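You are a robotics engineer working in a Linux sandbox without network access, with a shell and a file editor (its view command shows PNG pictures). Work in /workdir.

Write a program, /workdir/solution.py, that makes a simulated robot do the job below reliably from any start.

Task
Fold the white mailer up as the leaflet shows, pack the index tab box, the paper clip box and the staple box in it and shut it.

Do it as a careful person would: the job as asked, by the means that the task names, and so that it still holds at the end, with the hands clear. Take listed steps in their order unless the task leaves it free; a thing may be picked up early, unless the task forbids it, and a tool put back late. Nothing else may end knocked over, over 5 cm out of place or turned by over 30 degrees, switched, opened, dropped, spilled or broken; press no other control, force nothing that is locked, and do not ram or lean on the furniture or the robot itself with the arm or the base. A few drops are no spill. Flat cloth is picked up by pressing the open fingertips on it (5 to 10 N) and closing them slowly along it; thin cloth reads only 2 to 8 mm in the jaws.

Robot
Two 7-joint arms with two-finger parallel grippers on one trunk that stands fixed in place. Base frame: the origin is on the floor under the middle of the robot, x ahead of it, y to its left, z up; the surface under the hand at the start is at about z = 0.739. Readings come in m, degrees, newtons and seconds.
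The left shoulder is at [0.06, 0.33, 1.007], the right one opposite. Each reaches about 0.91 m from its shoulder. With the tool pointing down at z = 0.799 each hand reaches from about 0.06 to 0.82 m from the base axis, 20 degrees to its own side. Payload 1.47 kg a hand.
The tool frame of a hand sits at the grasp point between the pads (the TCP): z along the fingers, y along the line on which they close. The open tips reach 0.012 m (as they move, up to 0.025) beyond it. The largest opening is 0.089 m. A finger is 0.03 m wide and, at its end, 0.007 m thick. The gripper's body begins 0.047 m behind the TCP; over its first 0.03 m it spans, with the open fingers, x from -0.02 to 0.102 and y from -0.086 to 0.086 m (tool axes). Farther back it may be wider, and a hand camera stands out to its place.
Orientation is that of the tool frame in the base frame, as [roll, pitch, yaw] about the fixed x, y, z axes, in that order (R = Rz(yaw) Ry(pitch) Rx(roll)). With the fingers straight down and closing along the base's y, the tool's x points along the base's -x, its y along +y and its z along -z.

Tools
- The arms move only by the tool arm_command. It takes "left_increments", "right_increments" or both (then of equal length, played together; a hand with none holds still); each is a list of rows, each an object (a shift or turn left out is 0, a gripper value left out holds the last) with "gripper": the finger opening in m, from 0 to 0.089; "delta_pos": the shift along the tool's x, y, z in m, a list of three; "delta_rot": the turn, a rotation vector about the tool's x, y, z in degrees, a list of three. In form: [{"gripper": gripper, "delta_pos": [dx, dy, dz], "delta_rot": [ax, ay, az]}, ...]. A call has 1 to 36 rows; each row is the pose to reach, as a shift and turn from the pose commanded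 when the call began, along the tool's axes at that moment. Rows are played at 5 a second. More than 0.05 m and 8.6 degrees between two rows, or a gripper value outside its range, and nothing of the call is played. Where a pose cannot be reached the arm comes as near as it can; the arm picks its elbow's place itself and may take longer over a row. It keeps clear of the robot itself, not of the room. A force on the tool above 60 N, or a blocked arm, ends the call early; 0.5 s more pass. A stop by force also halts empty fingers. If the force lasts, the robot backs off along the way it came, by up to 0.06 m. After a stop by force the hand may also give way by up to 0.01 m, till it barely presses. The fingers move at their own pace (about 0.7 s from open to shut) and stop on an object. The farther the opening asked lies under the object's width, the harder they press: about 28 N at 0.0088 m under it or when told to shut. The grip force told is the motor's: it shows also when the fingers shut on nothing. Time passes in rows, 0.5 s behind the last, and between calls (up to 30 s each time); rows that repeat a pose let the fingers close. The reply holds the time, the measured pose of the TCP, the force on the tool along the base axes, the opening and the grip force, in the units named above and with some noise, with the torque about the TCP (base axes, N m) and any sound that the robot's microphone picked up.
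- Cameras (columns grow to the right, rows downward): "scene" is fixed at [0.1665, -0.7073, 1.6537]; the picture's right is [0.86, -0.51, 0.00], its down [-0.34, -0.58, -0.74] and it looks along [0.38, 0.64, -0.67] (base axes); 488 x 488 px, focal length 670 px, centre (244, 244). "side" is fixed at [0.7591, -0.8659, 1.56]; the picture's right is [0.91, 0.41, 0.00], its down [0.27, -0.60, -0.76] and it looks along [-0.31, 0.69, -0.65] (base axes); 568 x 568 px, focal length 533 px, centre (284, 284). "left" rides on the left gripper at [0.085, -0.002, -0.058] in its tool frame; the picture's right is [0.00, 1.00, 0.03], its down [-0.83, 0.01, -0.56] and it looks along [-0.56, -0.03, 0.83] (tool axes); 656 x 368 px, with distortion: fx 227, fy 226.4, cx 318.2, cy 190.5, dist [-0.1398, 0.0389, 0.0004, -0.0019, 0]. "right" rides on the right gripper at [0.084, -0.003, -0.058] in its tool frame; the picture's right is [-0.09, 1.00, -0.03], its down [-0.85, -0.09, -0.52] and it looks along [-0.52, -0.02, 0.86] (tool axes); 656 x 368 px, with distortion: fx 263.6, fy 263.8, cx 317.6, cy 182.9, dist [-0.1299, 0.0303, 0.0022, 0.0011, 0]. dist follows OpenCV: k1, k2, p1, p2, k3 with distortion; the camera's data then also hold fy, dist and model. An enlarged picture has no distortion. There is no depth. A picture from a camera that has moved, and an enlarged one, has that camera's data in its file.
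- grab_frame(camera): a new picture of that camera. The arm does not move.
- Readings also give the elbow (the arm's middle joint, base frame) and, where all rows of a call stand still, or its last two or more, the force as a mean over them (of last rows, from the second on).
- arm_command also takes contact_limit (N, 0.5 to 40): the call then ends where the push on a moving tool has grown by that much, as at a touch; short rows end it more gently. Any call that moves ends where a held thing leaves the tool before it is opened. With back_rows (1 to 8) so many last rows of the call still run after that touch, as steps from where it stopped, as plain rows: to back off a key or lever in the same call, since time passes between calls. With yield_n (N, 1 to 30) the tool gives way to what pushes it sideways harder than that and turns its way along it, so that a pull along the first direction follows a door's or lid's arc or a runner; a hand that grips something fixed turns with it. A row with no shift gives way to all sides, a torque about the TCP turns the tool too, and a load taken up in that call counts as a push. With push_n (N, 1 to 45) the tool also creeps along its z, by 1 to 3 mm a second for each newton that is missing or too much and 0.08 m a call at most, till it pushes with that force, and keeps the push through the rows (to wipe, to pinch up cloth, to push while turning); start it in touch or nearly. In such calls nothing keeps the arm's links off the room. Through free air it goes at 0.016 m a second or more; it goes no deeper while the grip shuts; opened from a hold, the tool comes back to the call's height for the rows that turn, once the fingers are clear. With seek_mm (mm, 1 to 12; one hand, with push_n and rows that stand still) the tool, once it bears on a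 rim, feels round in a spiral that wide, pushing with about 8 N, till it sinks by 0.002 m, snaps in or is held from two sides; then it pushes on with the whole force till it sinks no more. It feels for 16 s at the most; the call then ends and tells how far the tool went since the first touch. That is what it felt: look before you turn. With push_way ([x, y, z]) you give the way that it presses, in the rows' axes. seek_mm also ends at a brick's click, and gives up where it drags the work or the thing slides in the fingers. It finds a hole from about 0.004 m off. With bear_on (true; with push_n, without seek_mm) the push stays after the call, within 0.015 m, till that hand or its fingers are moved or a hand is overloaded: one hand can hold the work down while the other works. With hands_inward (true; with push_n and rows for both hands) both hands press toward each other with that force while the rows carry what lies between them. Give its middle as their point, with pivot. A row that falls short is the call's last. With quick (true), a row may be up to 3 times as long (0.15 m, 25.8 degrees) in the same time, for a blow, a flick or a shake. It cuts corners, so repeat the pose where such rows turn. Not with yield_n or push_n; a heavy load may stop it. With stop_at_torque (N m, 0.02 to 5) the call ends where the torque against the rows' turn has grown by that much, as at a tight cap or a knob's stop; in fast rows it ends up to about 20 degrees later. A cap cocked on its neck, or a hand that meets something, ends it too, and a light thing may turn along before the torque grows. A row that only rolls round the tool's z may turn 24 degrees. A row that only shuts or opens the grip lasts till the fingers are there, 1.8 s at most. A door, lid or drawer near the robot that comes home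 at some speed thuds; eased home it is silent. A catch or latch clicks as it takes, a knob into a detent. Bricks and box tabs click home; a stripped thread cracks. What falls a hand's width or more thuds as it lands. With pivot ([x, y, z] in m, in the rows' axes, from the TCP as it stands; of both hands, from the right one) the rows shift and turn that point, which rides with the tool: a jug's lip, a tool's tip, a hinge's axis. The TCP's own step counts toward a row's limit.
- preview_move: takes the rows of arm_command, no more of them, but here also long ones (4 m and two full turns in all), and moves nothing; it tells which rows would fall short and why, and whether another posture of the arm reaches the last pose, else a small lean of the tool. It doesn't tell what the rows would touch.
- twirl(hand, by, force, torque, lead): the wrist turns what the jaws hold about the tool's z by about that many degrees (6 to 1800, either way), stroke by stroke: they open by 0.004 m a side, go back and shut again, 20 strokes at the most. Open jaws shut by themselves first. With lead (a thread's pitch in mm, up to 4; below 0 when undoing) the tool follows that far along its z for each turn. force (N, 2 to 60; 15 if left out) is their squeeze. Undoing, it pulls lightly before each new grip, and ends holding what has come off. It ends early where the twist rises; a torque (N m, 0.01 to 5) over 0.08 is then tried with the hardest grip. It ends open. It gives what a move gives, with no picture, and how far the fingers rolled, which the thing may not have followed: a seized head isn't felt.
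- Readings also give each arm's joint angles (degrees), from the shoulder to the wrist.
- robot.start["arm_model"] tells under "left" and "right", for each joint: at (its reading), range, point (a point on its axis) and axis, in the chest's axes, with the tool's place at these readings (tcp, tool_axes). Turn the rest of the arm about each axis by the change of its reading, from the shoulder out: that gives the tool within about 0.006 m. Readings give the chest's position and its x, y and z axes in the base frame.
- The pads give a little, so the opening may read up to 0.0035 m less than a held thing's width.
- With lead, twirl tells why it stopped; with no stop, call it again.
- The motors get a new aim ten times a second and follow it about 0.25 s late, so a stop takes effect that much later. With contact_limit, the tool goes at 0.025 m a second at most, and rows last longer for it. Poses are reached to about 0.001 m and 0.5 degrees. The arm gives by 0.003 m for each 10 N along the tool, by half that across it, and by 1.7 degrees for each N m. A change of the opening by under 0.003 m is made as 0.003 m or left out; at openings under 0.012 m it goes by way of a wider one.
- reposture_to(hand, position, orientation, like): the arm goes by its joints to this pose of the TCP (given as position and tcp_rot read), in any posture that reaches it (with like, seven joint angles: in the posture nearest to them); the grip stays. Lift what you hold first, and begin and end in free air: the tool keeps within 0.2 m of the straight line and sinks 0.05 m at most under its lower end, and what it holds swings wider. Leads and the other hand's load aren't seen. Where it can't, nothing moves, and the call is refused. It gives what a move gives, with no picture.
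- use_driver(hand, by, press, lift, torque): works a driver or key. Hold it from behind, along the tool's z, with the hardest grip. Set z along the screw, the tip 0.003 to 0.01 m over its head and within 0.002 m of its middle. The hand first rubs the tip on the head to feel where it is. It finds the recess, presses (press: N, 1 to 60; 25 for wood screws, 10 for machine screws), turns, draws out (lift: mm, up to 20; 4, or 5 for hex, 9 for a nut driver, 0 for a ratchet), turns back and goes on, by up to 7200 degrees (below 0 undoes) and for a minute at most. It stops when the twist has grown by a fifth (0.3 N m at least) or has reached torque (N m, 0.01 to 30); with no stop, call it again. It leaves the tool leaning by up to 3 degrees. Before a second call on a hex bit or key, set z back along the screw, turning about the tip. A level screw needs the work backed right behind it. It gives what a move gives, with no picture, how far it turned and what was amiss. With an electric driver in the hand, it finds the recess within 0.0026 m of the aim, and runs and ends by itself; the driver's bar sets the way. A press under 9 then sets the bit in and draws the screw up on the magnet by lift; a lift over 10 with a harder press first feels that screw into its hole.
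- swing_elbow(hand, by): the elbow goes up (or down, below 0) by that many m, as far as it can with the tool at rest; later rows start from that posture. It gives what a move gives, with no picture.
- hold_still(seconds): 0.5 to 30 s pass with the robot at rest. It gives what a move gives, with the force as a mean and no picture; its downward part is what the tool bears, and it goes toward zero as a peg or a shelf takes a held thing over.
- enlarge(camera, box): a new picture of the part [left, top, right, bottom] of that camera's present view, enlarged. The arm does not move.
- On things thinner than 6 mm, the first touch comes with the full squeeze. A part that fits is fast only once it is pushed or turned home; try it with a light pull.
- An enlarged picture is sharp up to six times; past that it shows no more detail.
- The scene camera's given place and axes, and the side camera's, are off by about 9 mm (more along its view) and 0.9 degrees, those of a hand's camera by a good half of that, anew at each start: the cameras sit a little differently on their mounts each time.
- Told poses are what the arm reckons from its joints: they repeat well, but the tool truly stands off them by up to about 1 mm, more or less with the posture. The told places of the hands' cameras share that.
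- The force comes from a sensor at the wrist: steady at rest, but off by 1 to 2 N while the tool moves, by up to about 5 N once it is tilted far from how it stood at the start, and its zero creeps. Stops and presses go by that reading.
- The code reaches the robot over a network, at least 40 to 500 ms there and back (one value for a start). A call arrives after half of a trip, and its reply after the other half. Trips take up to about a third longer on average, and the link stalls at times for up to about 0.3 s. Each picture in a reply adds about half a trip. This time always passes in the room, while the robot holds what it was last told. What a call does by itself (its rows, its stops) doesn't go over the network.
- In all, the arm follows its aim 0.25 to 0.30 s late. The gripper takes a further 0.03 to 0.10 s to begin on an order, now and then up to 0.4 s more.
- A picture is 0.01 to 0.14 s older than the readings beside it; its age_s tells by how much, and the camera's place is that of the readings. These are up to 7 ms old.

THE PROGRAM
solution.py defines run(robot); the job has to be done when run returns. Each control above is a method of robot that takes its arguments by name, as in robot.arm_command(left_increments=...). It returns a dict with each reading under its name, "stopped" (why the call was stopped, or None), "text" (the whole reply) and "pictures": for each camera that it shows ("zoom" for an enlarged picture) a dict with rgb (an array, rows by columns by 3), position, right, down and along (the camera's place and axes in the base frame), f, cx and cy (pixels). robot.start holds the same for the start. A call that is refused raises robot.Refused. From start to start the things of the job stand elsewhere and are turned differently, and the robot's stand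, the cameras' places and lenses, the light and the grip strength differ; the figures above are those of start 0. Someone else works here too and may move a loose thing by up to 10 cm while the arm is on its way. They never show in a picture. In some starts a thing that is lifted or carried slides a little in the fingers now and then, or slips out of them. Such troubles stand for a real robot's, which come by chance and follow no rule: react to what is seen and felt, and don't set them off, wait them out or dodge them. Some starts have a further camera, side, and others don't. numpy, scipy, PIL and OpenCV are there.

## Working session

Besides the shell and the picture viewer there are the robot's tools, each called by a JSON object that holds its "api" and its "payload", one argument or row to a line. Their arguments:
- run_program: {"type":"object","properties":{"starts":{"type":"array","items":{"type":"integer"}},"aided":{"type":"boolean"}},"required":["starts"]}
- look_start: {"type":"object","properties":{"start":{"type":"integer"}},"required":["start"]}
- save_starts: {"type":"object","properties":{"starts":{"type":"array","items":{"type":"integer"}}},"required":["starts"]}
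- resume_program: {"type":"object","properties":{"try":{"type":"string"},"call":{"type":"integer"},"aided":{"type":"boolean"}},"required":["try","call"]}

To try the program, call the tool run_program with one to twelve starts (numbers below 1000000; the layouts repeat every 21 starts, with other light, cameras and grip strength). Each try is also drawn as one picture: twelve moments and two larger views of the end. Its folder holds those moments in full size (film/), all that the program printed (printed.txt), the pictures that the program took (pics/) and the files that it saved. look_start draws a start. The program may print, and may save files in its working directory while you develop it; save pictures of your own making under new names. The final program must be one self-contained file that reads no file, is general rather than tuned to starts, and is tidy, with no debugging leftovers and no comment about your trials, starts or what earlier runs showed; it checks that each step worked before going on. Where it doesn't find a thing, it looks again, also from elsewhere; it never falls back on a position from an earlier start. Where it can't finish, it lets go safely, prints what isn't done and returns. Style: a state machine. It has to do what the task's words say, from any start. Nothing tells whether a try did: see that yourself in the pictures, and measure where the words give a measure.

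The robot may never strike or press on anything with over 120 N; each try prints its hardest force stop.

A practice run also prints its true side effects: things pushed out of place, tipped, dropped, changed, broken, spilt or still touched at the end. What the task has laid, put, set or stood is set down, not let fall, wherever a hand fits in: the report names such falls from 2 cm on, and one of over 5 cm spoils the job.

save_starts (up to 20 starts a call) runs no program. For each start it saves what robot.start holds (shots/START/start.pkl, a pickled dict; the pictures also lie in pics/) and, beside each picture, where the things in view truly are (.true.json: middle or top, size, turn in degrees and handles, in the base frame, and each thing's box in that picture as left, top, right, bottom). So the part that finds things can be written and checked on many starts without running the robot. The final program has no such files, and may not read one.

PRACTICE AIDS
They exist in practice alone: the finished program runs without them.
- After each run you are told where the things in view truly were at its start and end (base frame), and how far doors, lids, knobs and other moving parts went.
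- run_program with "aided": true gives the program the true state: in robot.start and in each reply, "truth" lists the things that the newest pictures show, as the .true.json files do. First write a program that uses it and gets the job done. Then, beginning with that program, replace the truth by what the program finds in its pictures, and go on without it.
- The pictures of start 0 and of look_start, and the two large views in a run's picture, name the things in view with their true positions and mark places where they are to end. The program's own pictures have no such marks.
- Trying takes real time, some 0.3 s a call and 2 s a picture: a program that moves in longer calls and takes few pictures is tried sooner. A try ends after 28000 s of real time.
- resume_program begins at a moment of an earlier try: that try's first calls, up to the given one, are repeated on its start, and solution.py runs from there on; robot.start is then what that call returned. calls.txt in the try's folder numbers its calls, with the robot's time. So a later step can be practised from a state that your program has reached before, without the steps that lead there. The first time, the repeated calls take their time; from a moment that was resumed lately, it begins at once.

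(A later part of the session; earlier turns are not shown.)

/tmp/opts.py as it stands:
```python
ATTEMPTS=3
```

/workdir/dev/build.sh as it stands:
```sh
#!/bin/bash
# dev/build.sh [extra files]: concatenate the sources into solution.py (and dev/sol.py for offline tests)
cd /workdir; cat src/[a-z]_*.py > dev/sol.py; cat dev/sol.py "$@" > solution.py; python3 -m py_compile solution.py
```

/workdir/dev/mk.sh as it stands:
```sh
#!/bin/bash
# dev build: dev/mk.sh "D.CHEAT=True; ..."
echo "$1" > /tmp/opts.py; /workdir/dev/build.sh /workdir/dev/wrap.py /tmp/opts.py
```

```bash
cd /workdir && cat dev/wrap.py | head -120; dev/mk.sh "ATTEMPTS=4"; tail -3 solution.py
```

```text
# ================= DEV WRAPPER (never in the final program)
import pickle, traceback, time, glob, sys
class D: un=[]; T={}; was={}; n=0; f=None; seen=[]; t=0; looks=[]; state=''; scene=None; CHEAT=False; FINE=(); RESUME=None; UNTIL=None; ONCE=False
def log(*a): print(*a,file=D.f,flush=True)
def fmt(v,k=1): return ' '.join('%.*f'%(k,x) for x in v)
TN={'front wall':'front','back wall':'back','lid':'lid','tuck flap':'tuck'}
for _s,_k in((1,'right '),(-1,'left ')): TN.update({_k+a:(b,_s) for a,b in(('front ear','front ear'),('back ear','back ear'),('outer wall','outer'),('wall top','rim'),('inner wall','inner'),('lid wing','wing'))})
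def short(k): return k if isinstance(k,str) else ''.join(w[0] for w in k[0].split())+'+-'[k[1]<0]
def true_state():
    t=D.T.get('white mailer')
    if not t: return {}
    return dict(x=t['centre'][0],y=t['centre'][1],yaw=t['yaw'],**{}) | {TN[k]:v['now'] for k,v in D.T.items() if k in TN}
class Spy:
    def __init__(s,r): s.r=r; s.start=r.start; s.Refused=r.Refused; s.note(r.start)
    def note(s,r):
        D.t=r.get('time',D.t); D.seen=[]
        for t in r.get('truth',[]): k=t['name'].replace('white mailer ',''); D.T[k]=t; D.seen.append(k)
    def __getattr__(s,name):
        def call(**kw):
            try: r=getattr(s.r,name)(**kw)
            except s.Refused as e: log('  REFUSED',name,str(e)[:150]); raise
            D.n+=1; s.note(r)
            if name=='grab_frame': return r
            fr=[f for f in traceback.extract_stack() if f.name not in('call','command','play','go','fly','take')][-1]
            msg='#%d t=%.0f %s'%(D.n,D.t,fr.name); m=D.scene and D.scene.mailer
            for h in('left','right'):
                if h+'_increments' in kw or kw.get('hand')==h:
                    R=Rotation.from_euler('xyz',r[h+'_tcp_rot'],degrees=True).as_matrix(); tip=np.array(r[h+'_position'])+(D.scene.hands[1 if h=='left' else -1].errors[6:] if D.scene else 0)+R[:,2]*tip_length(r[h+'_opening']); F=np.array(r[h+'_ft_force'])
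                    msg+=' %s(%s) F(%s)'%(h[0].upper(),fmt((m.to_own(tip) if m else tip)*1000),fmt(F@m.axes if m else F,0))+(' o%.1f'%(r[h+'_opening']*1000)+('/%.0f'%r[h+'_grasp_force'] if r[h+'_grasp_force']>.5 else '') if r[h+'_opening']>.0004 else '')
            ex=' '.join(l for l in r['text'].split('\n') if not l.startswith(('left_','right_','chest','time','left joints','right joints','stops so far')))
            for u,v in(('the force on the tool changed by as much as was asked','TOUCH'),("; the commanded pose now lies on the row's line, as far along as the tool got",''),('hand out of reach, approached as far as the arm can','SHORT'),(' (1 is at the shoulder)',''),('; the commanded pose is now the measured one','')): ex=ex.replace(u,v)
            ch=[]
            for k,v in true_state().items():
                if abs(v-D.was.get(k,0))>(.0015 if k in('x','y') else 1.5): D.was[k]=v; ch.append('%s=%.0f'%(short(k),v*1000 if k in('x','y') else v))
            for k in BOX_SIZES:
                if k in D.T and norm(np.subtract(D.T[k]['centre'],D.was.get(k,0)))>.0015: D.was[k]=D.T[k]['centre']; ch.append('%s(%s y%d t%d)'%(k[:3],fmt(np.array(D.was[k])*1000,0),D.T[k]['yaw'],D.T[k]['tilt']))
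            if fr.name in D.FINE: ch=['%s=%.1f'%(short(TN[k]),D.T[k]['now']) for k in D.seen if k in TN and short(TN[k])[0] not in 'wlt']
            log(msg,ex[:160],'|',*ch)
            return r
        return call
def _wrap():
    look,locate,check,locate_box=Hands.look,Scene.locate,Scene.check,Scene.locate_box
    def look2(s,*sides):
        V=look(s,*sides); m=D.scene.mailer
        D.looks.append(dict(n=D.n,state=D.state,views=[(v.picture,v.errors.copy(),[tuple(h) for h in v.hands]) for v in V],prior=m and dict(m.state),true=true_state(),T=dict(D.T),fresh=[TN[k] for k in D.seen if k in TN],unsure=D.un,locked=m and set(m.locked),boxes={k:dict(b.state) for k,b in D.scene.boxes.items()}))
        return V
    def diff(s):
        t=true_state(); m=s.mailer
        if not t: return fmt([m['x']*1000,m['y']*1000,m['yaw']])+' '+' '.join('%s=%.0f'%(short(k),m[k]) for k in PANELS if abs(m[k]-D.was.get(k,0))>3 and not D.was.update({k:m[k]}))
        return 'err(%s) '%fmt([(m['x']-t['x'])*1000,(m['y']-t['y'])*1000,wrap(m['yaw']-t['yaw'])])+' '.join('%s=%.0f/%.0f'%(short(k),m[k],t[k]) for k in PANELS if k in t and abs(m[k]-t[k])>4)
    def cheat(s):
        t=true_state(); m=s.mailer
        if D.CHEAT: m.state.update({k:v for k,v in t.items() if abs(wrap(m[k]-v))>(.003 if k in('x','y') else 2 if k=='yaw' else 8)})
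    def locate2(s,*a,**k):
        D.un=list(a[0]) if a else []
        try: r=locate(s,*a,**k)
        except Failure:
            log('  LOOK%d FAILED'%(len(D.looks)-1))
            if not D.CHEAT: raise
            r=0
        log('  look%d %.2f'%(len(D.looks)-1,agreement(s.mailer,s.views)),diff(s)); cheat(s); return r
    def check2(s,folds,*a,**k):
        try: check(s,folds,*a,**k)
        except Failure as e:
            log('  CHECK FAILED',e)
            if not D.CHEAT: raise
        log('  check',*['%s=%.0f/%.0f'%(short(k),s.mailer[k],true_state().get(k,0)) for k in folds]); cheat(s)
        if D.CHEAT and any(not v[1]-5<=s.mailer[k]<=v[2]+5 for k,v in folds.items()): raise Failure('truly out of range')
    def box2(s,name,views):
        r=locate_box(s,name,views); b=s.boxes[name]; t=D.T.get(name)
        log('  box%d'%(len(D.looks)-1),name[:5],r,'%.2f'%sureness(b,views,s.mailer),fmt(b.origin*1000,0),t and 'err(%s) %.1f size %s'%(fmt((b.origin-t['centre'])[:2]*1000),wrap(2*(b['yaw']-t['yaw']))/2,fmt((b.size-t['size'])*1000))); return r
    Hands.look,Scene.locate,Scene.check,Scene.locate_box=look2,locate2,check2,box2
    def spy(name,action):
        def act(scene,hands):
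            D.scene=scene; D.state=name
            if D.RESUME:
                if name!=D.RESUME[1]: return
                S=pickle.load(open('/workdir/runs/%s/state_%s.pkl'%(D.RESUME[0],name),'rb')); D.RESUME=None; D.n=S['n']
                scene.mailer=Mailer(0,0,0,0).altered(S['mailer']); scene.mailer.locked=S.get('locked',{'base'}); scene.boxes={k:SmallBox(k,0,0,0,0).altered(v) for k,v in S['boxes'].items()}; scene.packed=[scene.boxes[k] for k in S['packed']]
                scene.plan=Plan(scene.mailer['z'],0.005); scene.margin=S['margin']
                for side,(mount,aim,on) in S['arms'].items(): hands[side].errors[:len(mount)]=mount; hands[side].aim=Pose(*aim); hands[side].bearing_on=on
            log('==',name,'call',D.n,'t=%.0f'%D.t,*([fmt(a.errors*np.repeat([1e3,1,1e3],3))+' |' for a in hands.arms.values()] if name in('calibrate','lift the front wall') else []))
            if scene.mailer and not glob.glob('state_%s.pkl'%name): pickle.dump(dict(n=D.n,mailer=scene.mailer.state,locked=scene.mailer.locked,boxes={k:b.state for k,b in scene.boxes.items()},packed=[b.name for b in scene.packed],margin=scene.margin,arms={s:(hands[s].errors,tuple(hands[s].aim),hands[s].bearing_on) for s in SIDES}),open('state_%s.pkl'%name,'wb'))
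            if name==D.UNTIL: raise KeyboardInterrupt
            try: return action(scene,hands)
            except Failure as e:
                log('!! FAILURE',name,':',e)
                if D.ONCE: raise KeyboardInterrupt
                raise
        return act
    for k,v in STATES.items(): STATES[k]=v._replace(action=spy(k,v.action))
_run=run
def run(robot):
    D.f=open('log.txt','w'); _wrap(); t0=time.time()
    try: _run(Spy(robot)); log('== END')
    except KeyboardInterrupt: pass
    except Failure: pass
    except Exception: log('!! CRASH',traceback.format_exc()[-900:])
    finally:
        log('== time %.0f real %.0f cpu %.0f'%(D.t,time.time()-t0,time.process_time()))
        for L in D.looks: L['views']=[({**p,'rgb':cv2.imencode('.png',p['rgb'])[1]},m,h) for p,m,h in L['views']]
        pickle.dump(D.looks,open('looks.pkl','wb'))
        for L in D.looks: L['views']=[({**p,'rgb':cv2.imencode('.png',p['rgb'])[1]},m,h) for p,m,h in L['views']]
        pickle.dump(D.looks,open('looks.pkl','wb'))
ATTEMPTS=4
```

{"api": "run_program", "payload": {
  "starts": [210,211,213,214,216,217,218,219,220,221,222,224],
  "aided": true
}}

```text
start 210: the program ran to its end; ended at 810 s after 552 calls; force stops 0; side effects: none; picture: runs/109_start210/film.png
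truly, at the start (base frame, m): white mailer middle [0.637, -0.007, 0.741], turned 119.0 degrees; index tab box middle [0.604, -0.235, 0.748], turned 167.0 degrees; white mailer inside top [0.633, -0.009, 0.742], turned 119.0 degrees; paper clip box middle [0.72, -0.268, 0.748], turned 164.0 degrees; staple box middle [0.624, 0.3, 0.747], turned 29.0 degrees; white mailer tuck flap middle [0.415, -0.128, 0.741], turned to -0.0 degrees (shut 90.0, open 0.0); white mailer right inner wall middle [0.543, 0.166, 0.741], turned to 0.0 degrees (shut 90.0, open 0.0); white mailer left lid wing middle [0.537, -0.183, 0.741], turned to 0.0 degrees (shut 90.0, open 0.0); white mailer lid middle [0.486, -0.09, 0.741], turned to -0.0 degrees (shut 90.0, open 0.0); white mailer right wall top middle [0.559, 0.135, 0.741], turned to 0.0 degrees (shut 90.0, open 0.0); white mailer right back ear middle [0.508, 0.052, 0.741], turned to 0.0 degrees (shut 90.0, open 0.0); white mailer right outer wall middle [0.577, 0.103, 0.741], turned to -0.0 degrees (shut 90.0, open 0.0); white mailer right lid wing middle [0.436, 0.004, 0.741], turned to 0.0 degrees (shut 90.0, open 0.0); white mailer back wall middle [0.561, -0.049, 0.741], turned to -0.0 degrees (shut 90.0, open 0.0); white mailer left back ear middle [0.617, -0.148, 0.741], turned to 0.0 degrees (shut 90.0, open 0.0); white mailer right front ear middle [0.657, 0.133, 0.741], turned to -0.0 degrees (shut 90.0, open 0.0)
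truly, at the end (base frame, m): white mailer middle [0.437, 0.0, 0.741], turned 89.0 degrees; index tab box middle [0.432, 0.0, 0.751], turned 179.0 degrees; paper clip box middle [0.434, -0.001, 0.768], turned 179.0 degrees; staple box middle [0.435, -0.001, 0.784], turned -1.0 degrees; white mailer left wall top middle [0.436, -0.09, 0.806], turned to 93.8 degrees (shut 90.0, open 0.0); white mailer right wall top middle [0.438, 0.09, 0.806], turned to 93.3 degrees (shut 90.0, open 0.0); white mailer left front ear middle [0.466, -0.091, 0.772], turned to 89.5 degrees (shut 90.0, open 0.0); white mailer left outer wall middle [0.436, -0.094, 0.774], turned to 89.6 degrees (shut 90.0, open 0.0); white mailer right outer wall middle [0.438, 0.093, 0.774], turned to 89.6 degrees (shut 90.0, open 0.0); white mailer left inner wall middle [0.436, -0.087, 0.774], turned to 85.6 degrees (shut 90.0, open 0.0); white mailer left lid wing middle [0.435, -0.083, 0.78], turned to 89.0 degrees (shut 90.0, open 0.0); white mailer right inner wall middle [0.438, 0.086, 0.774], turned to 86.0 degrees (shut 90.0, open 0.0); white mailer right lid wing middle [0.436, 0.082, 0.78], turned to 89.1 degrees (shut 90.0, open 0.0); white mailer left back ear middle [0.406, -0.09, 0.772], turned to 89.5 degrees (shut 90.0, open 0.0); white mailer lid middle [0.437, 0.0, 0.804], turned to 91.4 degrees (shut 90.0, open 0.0); white mailer front wall middle [0.491, -0.001, 0.773], turned to 89.2 degrees (shut 90.0, open 0.0)
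truly, parts that move: white mailer tuck flap turns from 90 (shut) to 0 (open) degrees: -0 at the start, -1.9 to 108.9 on the way, 88.2 at the end; white mailer right inner wall turns from 90 (shut) to 0 (open) degrees: 0 at the start, 0 to 109.5 on the way, 86 at the end; white mailer left lid wing turns from 90 (shut) to 0 (open) degrees: 0 at the start, 0 to 97.2 on the way, 89 at the end; white mailer lid turns from 90 (shut) to 0 (open) degrees: -0 at the start, -8.2 to 91.4 on the way, 91.4 at the end; white mailer right wall top turns from 90 (shut) to 0 (open) degrees: 0 at the start, 0 to 98.9 on the way, 93.3 at the end; white mailer right back ear turns from 90 (shut) to 0 (open) degrees: 0 at the start, -19.2 to 170.3 on the way, 89.5 at the end; white mailer right outer wall turns from 90 (shut) to 0 (open) degrees: -0 at the start, -0.1 to 90.4 on the way, 89.6 at the end; white mailer right lid wing turns from 90 (shut) to 0 (open) degrees: 0 at the start, -1 to 97.3 on the way, 89.1 at the end
The mailer is folded, packed and shut.

start 211: the program ran to its end; ended at 792 s after 551 calls; force stops 0; side effects: none; picture: runs/109_start211/film.png
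truly, at the start (base frame, m): white mailer middle [0.577, -0.094, 0.745], turned 62.0 degrees; index tab box middle [0.614, -0.349, 0.751], turned 115.0 degrees; white mailer inside top [0.574, -0.092, 0.746], turned 62.0 degrees; paper clip box middle [0.732, -0.202, 0.753], turned -155.0 degrees; staple box middle [0.749, 0.296, 0.752], turned 57.0 degrees; white mailer right lid wing middle [0.477, 0.081, 0.745], turned to 0.0 degrees (shut 90.0, open 0.0); white mailer right back ear middle [0.556, 0.047, 0.745], turned to 0.0 degrees (shut 90.0, open 0.0); white mailer right inner wall middle [0.671, 0.08, 0.745], turned to 0.0 degrees (shut 90.0, open 0.0); white mailer right wall top middle [0.654, 0.049, 0.745], turned to 0.0 degrees (shut 90.0, open 0.0); white mailer left back ear middle [0.448, -0.153, 0.745], turned to 0.0 degrees (shut 90.0, open 0.0); white mailer left inner wall middle [0.483, -0.267, 0.745], turned to 0.0 degrees (shut 90.0, open 0.0); white mailer left wall top middle [0.5, -0.236, 0.745], turned to 0.0 degrees (shut 90.0, open 0.0); white mailer right outer wall middle [0.637, 0.017, 0.745], turned to -0.0 degrees (shut 90.0, open 0.0); white mailer left outer wall middle [0.517, -0.205, 0.745], turned to -0.0 degrees (shut 90.0, open 0.0); white mailer left lid wing middle [0.376, -0.105, 0.745], turned to 0.0 degrees (shut 90.0, open 0.0); white mailer lid middle [0.426, -0.012, 0.745], turned to -0.0 degrees (shut 90.0, open 0.0)
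truly, at the end (base frame, m): white mailer middle [0.437, -0.002, 0.745], turned 89.0 degrees; index tab box middle [0.435, -0.001, 0.754], turned 179.0 degrees; white mailer inside top [0.433, -0.002, 0.746], turned 89.0 degrees; paper clip box middle [0.434, -0.001, 0.772], turned 178.0 degrees; staple box middle [0.434, -0.001, 0.789], turned 179.0 degrees; white mailer left wall top middle [0.435, -0.092, 0.81], turned to 94.6 degrees (shut 90.0, open 0.0); white mailer right wall top middle [0.439, 0.088, 0.81], turned to 92.6 degrees (shut 90.0, open 0.0); white mailer left front ear middle [0.465, -0.093, 0.776], turned to 89.5 degrees (shut 90.0, open 0.0); white mailer right front ear middle [0.47, 0.087, 0.776], turned to 89.5 degrees (shut 90.0, open 0.0); white mailer left outer wall middle [0.435, -0.096, 0.778], turned to 89.6 degrees (shut 90.0, open 0.0); white mailer right outer wall middle [0.439, 0.091, 0.778], turned to 89.6 degrees (shut 90.0, open 0.0); white mailer left inner wall middle [0.435, -0.089, 0.778], turned to 84.8 degrees (shut 90.0, open 0.0); white mailer left lid wing middle [0.434, -0.085, 0.784], turned to 89.0 degrees (shut 90.0, open 0.0); white mailer right inner wall middle [0.439, 0.084, 0.778], turned to 86.8 degrees (shut 90.0, open 0.0); white mailer right lid wing middle [0.438, 0.08, 0.784], turned to 89.1 degrees (shut 90.0, open 0.0); white mailer left back ear middle [0.405, -0.092, 0.776], turned to 89.5 degrees (shut 90.0, open 0.0)
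truly, parts that move: white mailer right lid wing turns from 90 (shut) to 0 (open) degrees: 0 at the start, 0 to 97.3 on the way, 89.1 at the end; white mailer right back ear turns from 90 (shut) to 0 (open) degrees: 0 at the start, -20.2 to 155.9 on the way, 89.5 at the end; white mailer right inner wall turns from 90 (shut) to 0 (open) degrees: 0 at the start, 0 to 108.7 on the way, 86.8 at the end; white mailer right wall top turns from 90 (shut) to 0 (open) degrees: 0 at the start, 0 to 98.6 on the way, 92.6 at the end; white mailer left back ear turns from 90 (shut) to 0 (open) degrees: 0 at the start, -20.2 to 170 on the way, 89.5 at the end; white mailer left inner wall turns from 90 (shut) to 0 (open) degrees: 0 at the start, 0 to 102.2 on the way, 84.8 at the end; white mailer left wall top turns from 90 (shut) to 0 (open) degrees: 0 at the start, 0 to 99 on the way, 94.6 at the end; white mailer right outer wall turns from 90 (shut) to 0 (open) degrees: -0 at the start, -0.3 to 90.4 on the way, 89.6 at the end
The mailer is folded, packed and shut.

start 213: the program ran to its end; ended at 1008 s after 556 calls; force stops 0; side effects: none; picture: runs/109_start213/film.png
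truly, at the start (base frame, m): white mailer middle [0.615, -0.018, 0.738], turned 111.0 degrees; index tab box middle [0.648, -0.339, 0.745], turned -50.0 degrees; white mailer inside top [0.611, -0.019, 0.74], turned 111.0 degrees; paper clip box middle [0.497, 0.319, 0.745], turned -104.0 degrees; staple box middle [0.574, -0.254, 0.744], turned 93.0 degrees; white mailer left lid wing middle [0.493, -0.178, 0.738], turned to 0.0 degrees (shut 90.0, open 0.0); white mailer left back ear middle [0.576, -0.154, 0.738], turned to 0.0 degrees (shut 90.0, open 0.0); white mailer left inner wall middle [0.685, -0.202, 0.738], turned to 0.0 degrees (shut 90.0, open 0.0); white mailer left wall top middle [0.673, -0.169, 0.738], turned to 0.0 degrees (shut 90.0, open 0.0); white mailer left outer wall middle [0.66, -0.135, 0.738], turned to -0.0 degrees (shut 90.0, open 0.0); white mailer lid middle [0.455, -0.079, 0.738], turned to -0.0 degrees (shut 90.0, open 0.0); white mailer tuck flap middle [0.379, -0.108, 0.738], turned to -0.0 degrees (shut 90.0, open 0.0); white mailer right lid wing middle [0.417, 0.02, 0.738], turned to 0.0 degrees (shut 90.0, open 0.0); white mailer back wall middle [0.534, -0.049, 0.738], turned to -0.0 degrees (shut 90.0, open 0.0); white mailer right back ear middle [0.495, 0.058, 0.738], turned to 0.0 degrees (shut 90.0, open 0.0); white mailer left front ear middle [0.735, -0.094, 0.738], turned to -0.0 degrees (shut 90.0, open 0.0)
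truly, at the end (base frame, m): white mailer middle [0.437, -0.001, 0.738], turned 90.0 degrees; index tab box middle [0.429, -0.001, 0.748], turned -180.0 degrees; white mailer inside top [0.433, -0.001, 0.74], turned 90.0 degrees; paper clip box middle [0.431, -0.002, 0.765], turned 179.0 degrees; staple box middle [0.433, -0.003, 0.781], turned -1.0 degrees; white mailer left wall top middle [0.437, -0.091, 0.803], turned to 94.7 degrees (shut 90.0, open 0.0); white mailer right wall top middle [0.436, 0.089, 0.803], turned to 92.7 degrees (shut 90.0, open 0.0); white mailer left front ear middle [0.468, -0.091, 0.77], turned to 89.5 degrees (shut 90.0, open 0.0); white mailer right front ear middle [0.467, 0.089, 0.77], turned to 89.5 degrees (shut 90.0, open 0.0); white mailer left outer wall middle [0.437, -0.095, 0.771], turned to 89.6 degrees (shut 90.0, open 0.0); white mailer right outer wall middle [0.436, 0.093, 0.771], turned to 89.6 degrees (shut 90.0, open 0.0); white mailer left inner wall middle [0.437, -0.088, 0.771], turned to 85.6 degrees (shut 90.0, open 0.0); white mailer left lid wing middle [0.436, -0.084, 0.777], turned to 88.0 degrees (shut 90.0, open 0.0); white mailer right inner wall middle [0.436, 0.085, 0.771], turned to 86.7 degrees (shut 90.0, open 0.0); white mailer right lid wing middle [0.435, 0.081, 0.777], turned to 89.1 degrees (shut 90.0, open 0.0); white mailer left back ear middle [0.408, -0.091, 0.769], turned to 89.5 degrees (shut 90.0, open 0.0)
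truly, parts that move: white mailer left lid wing turns from 90 (shut) to 0 (open) degrees: 0 at the start, 0 to 97 on the way, 88 at the end; white mailer left back ear turns from 90 (shut) to 0 (open) degrees: 0 at the start, -21 to 170.2 on the way, 89.5 at the end; white mailer left inner wall turns from 90 (shut) to 0 (open) degrees: 0 at the start, 0 to 108 on the way, 85.6 at the end; white mailer left wall top turns from 90 (shut) to 0 (open) degrees: 0 at the start, 0 to 98.6 on the way, 94.7 at the end; white mailer left outer wall turns from 90 (shut) to 0 (open) degrees: -0 at the start, -0.1 to 90.5 on the way, 89.6 at the end; white mailer lid turns from 90 (shut) to 0 (open) degrees: -0 at the start, -8.2 to 91.4 on the way, 91.4 at the end; white mailer tuck flap turns from 90 (shut) to 0 (open) degrees: -0 at the start, -1.8 to 111.9 on the way, 88.2 at the end; white mailer right lid wing turns from 90 (shut) to 0 (open) degrees: 0 at the start, 0 to 97.2 on the way, 89.1 at the end
The mailer is folded, packed and shut.

start 214: the program ran to its end; ended at 916 s after 598 calls; force stops 0; side effects: none; picture: runs/109_start214/film.png
truly, at the start (base frame, m): white mailer middle [0.602, -0.057, 0.734], turned 32.0 degrees; index tab box middle [0.856, -0.114, 0.741], turned 180.0 degrees; white mailer inside top [0.6, -0.053, 0.736], turned 32.0 degrees; paper clip box middle [0.651, 0.346, 0.74], turned -43.0 degrees; staple box middle [0.561, -0.268, 0.74], turned 118.0 degrees; white mailer left front ear middle [0.551, -0.189, 0.734], turned to -0.0 degrees (shut 90.0, open 0.0); white mailer left lid wing middle [0.421, 0.032, 0.734], turned to 0.0 degrees (shut 90.0, open 0.0); white mailer tuck flap middle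 [0.468, 0.157, 0.734], turned to -0.0 degrees (shut 90.0, open 0.0); white mailer left inner wall middle [0.435, -0.162, 0.734], turned to 0.0 degrees (shut 90.0, open 0.0); white mailer left wall top middle [0.465, -0.143, 0.734], turned to 0.0 degrees (shut 90.0, open 0.0); white mailer left outer wall middle [0.495, -0.124, 0.734], turned to -0.0 degrees (shut 90.0, open 0.0); white mailer lid middle [0.511, 0.088, 0.734], turned to -0.0 degrees (shut 90.0, open 0.0); white mailer front wall middle [0.648, -0.13, 0.734], turned to 0.0 degrees (shut 90.0, open 0.0); white mailer left back ear middle [0.46, -0.045, 0.734], turned to 0.0 degrees (shut 90.0, open 0.0); white mailer back wall middle [0.556, 0.017, 0.734], turned to -0.0 degrees (shut 90.0, open 0.0); white mailer right lid wing middle [0.6, 0.145, 0.734], turned to 0.0 degrees (shut 90.0, open 0.0)
truly, at the end (base frame, m): white mailer middle [0.439, -0.001, 0.734], turned 89.0 degrees; index tab box middle [0.432, -0.002, 0.744], turned 179.0 degrees; white mailer inside top [0.435, -0.001, 0.736], turned 89.0 degrees; paper clip box middle [0.436, -0.002, 0.76], turned 179.0 degrees; staple box middle [0.437, -0.001, 0.775], turned 179.0 degrees; white mailer left wall top middle [0.438, -0.091, 0.799], turned to 93.6 degrees (shut 90.0, open 0.0); white mailer right wall top middle [0.44, 0.089, 0.799], turned to 92.6 degrees (shut 90.0, open 0.0); white mailer left front ear middle [0.469, -0.092, 0.766], turned to 89.5 degrees (shut 90.0, open 0.0); white mailer right front ear middle [0.471, 0.088, 0.766], turned to 89.5 degrees (shut 90.0, open 0.0); white mailer left outer wall middle [0.438, -0.095, 0.767], turned to 89.6 degrees (shut 90.0, open 0.0); white mailer right outer wall middle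 [0.44, 0.092, 0.767], turned to 89.6 degrees (shut 90.0, open 0.0); white mailer left inner wall middle [0.438, -0.088, 0.767], turned to 85.8 degrees (shut 90.0, open 0.0); white mailer left lid wing middle [0.437, -0.084, 0.773], turned to 89.0 degrees (shut 90.0, open 0.0); white mailer right inner wall middle [0.44, 0.085, 0.767], turned to 86.8 degrees (shut 90.0, open 0.0); white mailer right lid wing middle [0.439, 0.081, 0.773], turned to 89.1 degrees (shut 90.0, open 0.0); white mailer left back ear middle [0.409, -0.091, 0.765], turned to 89.5 degrees (shut 90.0, open 0.0)
truly, parts that move: white mailer left front ear turns from 90 (shut) to 0 (open) degrees: -0 at the start, -20.5 to 172 on the way, 89.5 at the end; white mailer left lid wing turns from 90 (shut) to 0 (open) degrees: 0 at the start, -0.5 to 97.3 on the way, 89 at the end; white mailer tuck flap turns from 90 (shut) to 0 (open) degrees: -0 at the start, -2 to 111.8 on the way, 88.2 at the end; white mailer left inner wall turns from 90 (shut) to 0 (open) degrees: 0 at the start, 0 to 109.4 on the way, 85.8 at the end; white mailer left wall top turns from 90 (shut) to 0 (open) degrees: 0 at the start, 0 to 99.3 on the way, 93.6 at the end; white mailer left outer wall turns from 90 (shut) to 0 (open) degrees: -0 at the start, -0.1 to 90.4 on the way, 89.6 at the end; white mailer lid turns from 90 (shut) to 0 (open) degrees: -0 at the start, -9.3 to 91.4 on the way, 91.4 at the end; white mailer front wall turns from 90 (shut) to 0 (open) degrees: 0 at the start, 0 to 145.5 on the way, 89.2 at the end
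Could not pack the paper clip box: the box has slipped out of the fingers.
The mailer is folded, packed and shut.

start 216: the program ran to its end; ended at 890 s after 610 calls; force stops 0; side effects: none; picture: runs/109_start216/film.png
truly, at the start (base frame, m): white mailer middle [0.647, -0.03, 0.738], turned 45.0 degrees; index tab box middle [0.669, 0.376, 0.745], turned 28.0 degrees; white mailer inside top [0.644, -0.027, 0.74], turned 45.0 degrees; paper clip box middle [0.615, -0.296, 0.745], turned 93.0 degrees; staple box middle [0.747, -0.183, 0.745], turned 16.0 degrees; white mailer tuck flap middle [0.467, 0.148, 0.738], turned to -0.0 degrees (shut 90.0, open 0.0); white mailer left inner wall middle [0.508, -0.17, 0.738], turned to 0.0 degrees (shut 90.0, open 0.0); white mailer left wall top middle [0.532, -0.145, 0.738], turned to 0.0 degrees (shut 90.0, open 0.0); white mailer lid middle [0.525, 0.091, 0.738], turned to -0.0 degrees (shut 90.0, open 0.0); white mailer left outer wall middle [0.558, -0.119, 0.738], turned to -0.0 degrees (shut 90.0, open 0.0); white mailer right lid wing middle [0.6, 0.166, 0.738], turned to 0.0 degrees (shut 90.0, open 0.0); white mailer left lid wing middle [0.45, 0.016, 0.738], turned to 0.0 degrees (shut 90.0, open 0.0); white mailer left back ear middle [0.506, -0.051, 0.738], turned to 0.0 degrees (shut 90.0, open 0.0); white mailer left front ear middle [0.627, -0.171, 0.738], turned to -0.0 degrees (shut 90.0, open 0.0); white mailer back wall middle [0.585, 0.031, 0.738], turned to -0.0 degrees (shut 90.0, open 0.0); white mailer right back ear middle [0.667, 0.111, 0.738], turned to 0.0 degrees (shut 90.0, open 0.0)
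truly, at the end (base frame, m): white mailer middle [0.441, -0.002, 0.738], turned 90.0 degrees; index tab box middle [0.441, -0.002, 0.748], turned -1.0 degrees; white mailer inside top [0.437, -0.002, 0.74], turned 90.0 degrees; paper clip box middle [0.44, -0.002, 0.764], turned -1.0 degrees; staple box middle [0.44, -0.003, 0.78], turned -1.0 degrees; white mailer left wall top middle [0.44, -0.092, 0.803], turned to 93.9 degrees (shut 90.0, open 0.0); white mailer right wall top middle [0.442, 0.088, 0.803], turned to 92.9 degrees (shut 90.0, open 0.0); white mailer left front ear middle [0.471, -0.092, 0.77], turned to 89.5 degrees (shut 90.0, open 0.0); white mailer right front ear middle [0.472, 0.088, 0.77], turned to 89.5 degrees (shut 90.0, open 0.0); white mailer left outer wall middle [0.44, -0.096, 0.771], turned to 89.6 degrees (shut 90.0, open 0.0); white mailer right outer wall middle [0.442, 0.091, 0.771], turned to 89.6 degrees (shut 90.0, open 0.0); white mailer left inner wall middle [0.44, -0.089, 0.771], turned to 85.5 degrees (shut 90.0, open 0.0); white mailer left lid wing middle [0.439, -0.085, 0.777], turned to 89.0 degrees (shut 90.0, open 0.0); white mailer right inner wall middle [0.442, 0.084, 0.771], turned to 86.5 degrees (shut 90.0, open 0.0); white mailer right lid wing middle [0.44, 0.08, 0.777], turned to 89.1 degrees (shut 90.0, open 0.0); white mailer left back ear middle [0.411, -0.092, 0.769], turned to 89.5 degrees (shut 90.0, open 0.0)
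truly, parts that move: white mailer tuck flap turns from 90 (shut) to 0 (open) degrees: -0 at the start, -1.7 to 112.7 on the way, 88.2 at the end; white mailer left inner wall turns from 90 (shut) to 0 (open) degrees: 0 at the start, 0 to 103.6 on the way, 85.5 at the end; white mailer left wall top turns from 90 (shut) to 0 (open) degrees: 0 at the start, 0 to 99.3 on the way, 93.9 at the end; white mailer lid turns from 90 (shut) to 0 (open) degrees: -0 at the start, -9.5 to 91.4 on the way, 91.4 at the end; white mailer left outer wall turns from 90 (shut) to 0 (open) degrees: -0 at the start, -0.1 to 90.4 on the way, 89.6 at the end; white mailer right lid wing turns from 90 (shut) to 0 (open) degrees: 0 at the start, -0.4 to 97 on the way, 89.1 at the end; white mailer left lid wing turns from 90 (shut) to 0 (open) degrees: 0 at the start, 0 to 97.2 on the way, 89 at the end; white mailer left back ear turns from 90 (shut) to 0 (open) degrees: 0 at the start, -18.4 to 169.2 on the way, 89.5 at the end
Could not pack the staple box: the box has slipped out of the fingers.
The mailer is folded, packed and shut.

start 217: the program ran to its end; ended at 865 s after 546 calls; force stops 0; side effects: none; picture: runs/109_start217/film.png
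truly, at the start (base frame, m): white mailer middle [0.493, -0.097, 0.738], turned 2.0 degrees; index tab box middle [0.63, -0.316, 0.745], turned -8.0 degrees; white mailer inside top [0.493, -0.093, 0.74], turned 2.0 degrees; paper clip box middle [0.85, -0.167, 0.745], turned -2.0 degrees; staple box middle [0.713, 0.242, 0.745], turned -103.0 degrees; white mailer right lid wing middle [0.593, 0.078, 0.738], turned to 0.0 degrees (shut 90.0, open 0.0); white mailer tuck flap middle [0.485, 0.155, 0.738], turned to -0.0 degrees (shut 90.0, open 0.0); white mailer front wall middle [0.496, -0.183, 0.738], turned to 0.0 degrees (shut 90.0, open 0.0); white mailer lid middle [0.487, 0.074, 0.738], turned to -0.0 degrees (shut 90.0, open 0.0); white mailer left front ear middle [0.382, -0.186, 0.738], turned to -0.0 degrees (shut 90.0, open 0.0); white mailer right front ear middle [0.61, -0.179, 0.738], turned to -0.0 degrees (shut 90.0, open 0.0); white mailer right back ear middle [0.604, -0.008, 0.738], turned to 0.0 degrees (shut 90.0, open 0.0); mailer leaflet middle [0.917, 0.285, 0.87], turned -112.0 degrees; white mailer back wall middle [0.49, -0.011, 0.738], turned to -0.0 degrees (shut 90.0, open 0.0); white mailer left outer wall middle [0.367, -0.101, 0.738], turned to -0.0 degrees (shut 90.0, open 0.0); white mailer right outer wall middle [0.619, -0.093, 0.738], turned to -0.0 degrees (shut 90.0, open 0.0)
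truly, at the end (base frame, m): white mailer middle [0.439, -0.001, 0.738], turned 89.0 degrees; index tab box middle [0.439, -0.001, 0.748], turned -1.0 degrees; white mailer inside top [0.435, -0.001, 0.74], turned 89.0 degrees; paper clip box middle [0.436, -0.002, 0.764], turned -1.0 degrees; staple box middle [0.436, -0.001, 0.78], turned 179.0 degrees; white mailer left wall top middle [0.438, -0.091, 0.803], turned to 93.7 degrees (shut 90.0, open 0.0); white mailer right wall top middle [0.441, 0.089, 0.803], turned to 92.7 degrees (shut 90.0, open 0.0); white mailer left front ear middle [0.468, -0.091, 0.77], turned to 89.5 degrees (shut 90.0, open 0.0); white mailer right front ear middle [0.471, 0.089, 0.77], turned to 89.5 degrees (shut 90.0, open 0.0); white mailer left outer wall middle [0.438, -0.094, 0.771], turned to 89.6 degrees (shut 90.0, open 0.0); white mailer right outer wall middle [0.441, 0.093, 0.771], turned to 89.6 degrees (shut 90.0, open 0.0); white mailer left inner wall middle [0.438, -0.087, 0.771], turned to 85.7 degrees (shut 90.0, open 0.0); white mailer left lid wing middle [0.437, -0.083, 0.777], turned to 89.0 degrees (shut 90.0, open 0.0); white mailer right inner wall middle [0.44, 0.085, 0.771], turned to 86.7 degrees (shut 90.0, open 0.0); white mailer right lid wing middle [0.439, 0.082, 0.777], turned to 89.1 degrees (shut 90.0, open 0.0); white mailer left back ear middle [0.408, -0.091, 0.769], turned to 89.5 degrees (shut 90.0, open 0.0)
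truly, parts that move: white mailer right lid wing turns from 90 (shut) to 0 (open) degrees: 0 at the start, -0.4 to 96.8 on the way, 89.1 at the end; white mailer tuck flap turns from 90 (shut) to 0 (open) degrees: -0 at the start, -1.6 to 111.7 on the way, 88.2 at the end; white mailer front wall turns from 90 (shut) to 0 (open) degrees: 0 at the start, 0 to 144.9 on the way, 89.2 at the end; white mailer lid turns from 90 (shut) to 0 (open) degrees: -0 at the start, -9.1 to 91.4 on the way, 91.4 at the end; white mailer left front ear turns from 90 (shut) to 0 (open) degrees: -0 at the start, -19 to 172 on the way, 89.5 at the end; white mailer right front ear turns from 90 (shut) to 0 (open) degrees: -0 at the start, -19 to 172 on the way, 89.5 at the end; white mailer right back ear turns from 90 (shut) to 0 (open) degrees: 0 at the start, -19.9 to 169.8 on the way, 89.5 at the end; white mailer back wall turns from 90 (shut) to 0 (open) degrees: -0 at the start, -0 to 144.9 on the way, 91.2 at the end
The mailer is folded, packed and shut.

start 218: the program ran to its end; ended at 847 s after 513 calls; force stops 0; side effects: none; picture: runs/109_start218/film.png
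truly, at the start (base frame, m): white mailer middle [0.546, -0.181, 0.748], turned 82.0 degrees; index tab box middle [0.637, 0.094, 0.754], turned -111.0 degrees; white mailer inside top [0.543, -0.18, 0.749], turned 82.0 degrees; paper clip box middle [0.684, -0.465, 0.756], turned -133.0 degrees; staple box middle [0.59, -0.49, 0.755], turned 149.0 degrees; white mailer right back ear middle [0.478, -0.056, 0.748], turned to 0.0 degrees (shut 90.0, open 0.0); white mailer right lid wing middle [0.391, -0.052, 0.748], turned to 0.0 degrees (shut 90.0, open 0.0); white mailer right inner wall middle [0.574, 0.015, 0.748], turned to 0.0 degrees (shut 90.0, open 0.0); white mailer right wall top middle [0.569, -0.02, 0.748], turned to 0.0 degrees (shut 90.0, open 0.0); white mailer right outer wall middle [0.564, -0.056, 0.748], turned to -0.0 degrees (shut 90.0, open 0.0); white mailer back wall middle [0.461, -0.169, 0.748], turned to -0.0 degrees (shut 90.0, open 0.0); white mailer lid middle [0.377, -0.157, 0.748], turned to -0.0 degrees (shut 90.0, open 0.0); white mailer right front ear middle [0.647, -0.08, 0.748], turned to -0.0 degrees (shut 90.0, open 0.0); white mailer tuck flap middle [0.296, -0.146, 0.748], turned to -0.0 degrees (shut 90.0, open 0.0); white mailer left inner wall middle [0.519, -0.376, 0.748], turned to 0.0 degrees (shut 90.0, open 0.0); white mailer front wall middle [0.632, -0.192, 0.748], turned to 0.0 degrees (shut 90.0, open 0.0)
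truly, at the end (base frame, m): white mailer middle [0.431, 0.001, 0.748], turned 89.0 degrees; index tab box middle [0.43, 0.001, 0.757], turned -1.0 degrees; white mailer inside top [0.427, 0.001, 0.749], turned 89.0 degrees; paper clip box middle [0.429, 0.001, 0.774], turned 179.0 degrees; staple box middle [0.432, 0.002, 0.791], turned 179.0 degrees; white mailer left wall top middle [0.43, -0.089, 0.813], turned to 93.6 degrees (shut 90.0, open 0.0); white mailer right wall top middle [0.433, 0.091, 0.813], turned to 92.9 degrees (shut 90.0, open 0.0); white mailer left front ear middle [0.46, -0.09, 0.779], turned to 89.5 degrees (shut 90.0, open 0.0); white mailer right front ear middle [0.464, 0.09, 0.779], turned to 89.5 degrees (shut 90.0, open 0.0); white mailer left outer wall middle [0.43, -0.093, 0.781], turned to 89.6 degrees (shut 90.0, open 0.0); white mailer right outer wall middle [0.433, 0.094, 0.781], turned to 89.6 degrees (shut 90.0, open 0.0); white mailer left inner wall middle [0.43, -0.086, 0.781], turned to 85.8 degrees (shut 90.0, open 0.0); white mailer left lid wing middle [0.428, -0.082, 0.787], turned to 89.0 degrees (shut 90.0, open 0.0); white mailer right inner wall middle [0.433, 0.087, 0.781], turned to 86.4 degrees (shut 90.0, open 0.0); white mailer right lid wing middle [0.432, 0.083, 0.787], turned to 89.1 degrees (shut 90.0, open 0.0); white mailer left back ear middle [0.4, -0.089, 0.779], turned to 89.5 degrees (shut 90.0, open 0.0)
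truly, parts that move: white mailer right back ear turns from 90 (shut) to 0 (open) degrees: 0 at the start, -19.4 to 167.8 on the way, 89.5 at the end; white mailer right lid wing turns from 90 (shut) to 0 (open) degrees: 0 at the start, -0.3 to 97.8 on the way, 89.1 at the end; white mailer right inner wall turns from 90 (shut) to 0 (open) degrees: 0 at the start, 0 to 109.6 on the way, 86.4 at the end; white mailer right wall top turns from 90 (shut) to 0 (open) degrees: 0 at the start, 0 to 98.8 on the way, 92.9 at the end; white mailer right outer wall turns from 90 (shut) to 0 (open) degrees: -0 at the start, -0.1 to 90.4 on the way, 89.6 at the end; white mailer back wall turns from 90 (shut) to 0 (open) degrees: -0 at the start, -0 to 144.7 on the way, 91.2 at the end; white mailer lid turns from 90 (shut) to 0 (open) degrees: -0 at the start, -8.3 to 91.4 on the way, 91.4 at the end; white mailer right front ear turns from 90 (shut) to 0 (open) degrees: -0 at the start, -16.4 to 172 on the way, 89.5 at the end
The mailer is folded, packed and shut.

start 219: the program ran to its end; ended at 754 s after 505 calls; force stops 0; side effects: none; picture: runs/109_start219/film.png
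truly, at the start (base frame, m): white mailer middle [0.578, -0.143, 0.743], turned 47.0 degrees; index tab box middle [0.784, -0.352, 0.749], turned -36.0 degrees; white mailer inside top [0.575, -0.141, 0.744], turned 47.0 degrees; paper clip box middle [0.814, -0.194, 0.75], turned 1.0 degrees; staple box middle [0.688, 0.257, 0.749], turned 69.0 degrees; white mailer right lid wing middle [0.525, 0.051, 0.743], turned to 0.0 degrees (shut 90.0, open 0.0); white mailer tuck flap middle [0.394, 0.03, 0.743], turned to -0.0 degrees (shut 90.0, open 0.0); white mailer lid middle [0.453, -0.026, 0.743], turned to -0.0 degrees (shut 90.0, open 0.0); white mailer left inner wall middle [0.443, -0.287, 0.743], turned to 0.0 degrees (shut 90.0, open 0.0); white mailer right back ear middle [0.594, -0.002, 0.743], turned to 0.0 degrees (shut 90.0, open 0.0); white mailer left wall top middle [0.467, -0.261, 0.743], turned to 0.0 degrees (shut 90.0, open 0.0); white mailer back wall middle [0.515, -0.084, 0.743], turned to -0.0 degrees (shut 90.0, open 0.0); white mailer left front ear middle [0.562, -0.285, 0.743], turned to -0.0 degrees (shut 90.0, open 0.0); white mailer left outer wall middle [0.492, -0.235, 0.743], turned to -0.0 degrees (shut 90.0, open 0.0); white mailer left lid wing middle [0.38, -0.103, 0.743], turned to 0.0 degrees (shut 90.0, open 0.0); white mailer left back ear middle [0.438, -0.168, 0.743], turned to 0.0 degrees (shut 90.0, open 0.0)
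truly, at the end (base frame, m): white mailer middle [0.442, 0.0, 0.743], turned 90.0 degrees; index tab box middle [0.439, 0.0, 0.752], turned 179.0 degrees; white mailer inside top [0.438, 0.0, 0.744], turned 90.0 degrees; paper clip box middle [0.437, -0.002, 0.77], turned -2.0 degrees; staple box middle [0.438, -0.002, 0.787], turned -2.0 degrees; white mailer left wall top middle [0.442, -0.09, 0.807], turned to 93.8 degrees (shut 90.0, open 0.0); white mailer right wall top middle [0.442, 0.09, 0.807], turned to 93.1 degrees (shut 90.0, open 0.0); white mailer left front ear middle [0.472, -0.09, 0.774], turned to 89.5 degrees (shut 90.0, open 0.0); white mailer right front ear middle [0.473, 0.09, 0.774], turned to 89.5 degrees (shut 90.0, open 0.0); white mailer left outer wall middle [0.442, -0.093, 0.775], turned to 89.6 degrees (shut 90.0, open 0.0); white mailer right outer wall middle [0.442, 0.094, 0.775], turned to 89.6 degrees (shut 90.0, open 0.0); white mailer left inner wall middle [0.442, -0.086, 0.775], turned to 85.6 degrees (shut 90.0, open 0.0); white mailer left lid wing middle [0.44, -0.082, 0.781], turned to 89.0 degrees (shut 90.0, open 0.0); white mailer right inner wall middle [0.442, 0.087, 0.775], turned to 86.3 degrees (shut 90.0, open 0.0); white mailer right lid wing middle [0.441, 0.083, 0.781], turned to 89.1 degrees (shut 90.0, open 0.0); white mailer left back ear middle [0.412, -0.09, 0.773], turned to 89.5 degrees (shut 90.0, open 0.0)
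truly, parts that move: white mailer right lid wing turns from 90 (shut) to 0 (open) degrees: 0 at the start, 0 to 97.2 on the way, 89.1 at the end; white mailer tuck flap turns from 90 (shut) to 0 (open) degrees: -0 at the start, -1.9 to 112.4 on the way, 88.2 at the end; white mailer lid turns from 90 (shut) to 0 (open) degrees: -0 at the start, -8.2 to 91.4 on the way, 91.4 at the end; white mailer left inner wall turns from 90 (shut) to 0 (open) degrees: 0 at the start, 0 to 108 on the way, 85.6 at the end; white mailer right back ear turns from 90 (shut) to 0 (open) degrees: 0 at the start, -19.6 to 157.3 on the way, 89.5 at the end; white mailer left wall top turns from 90 (shut) to 0 (open) degrees: 0 at the start, 0 to 99.4 on the way, 93.8 at the end; white mailer back wall turns from 90 (shut) to 0 (open) degrees: -0 at the start, -0 to 144.9 on the way, 91.2 at the end; white mailer left front ear turns from 90 (shut) to 0 (open) degrees: -0 at the start, -15.8 to 172 on the way, 89.5 at the end
The mailer is folded, packed and shut.

start 220: the program ran to its end; ended at 923 s after 599 calls; force stops 0; side effects: none; picture: runs/109_start220/film.png
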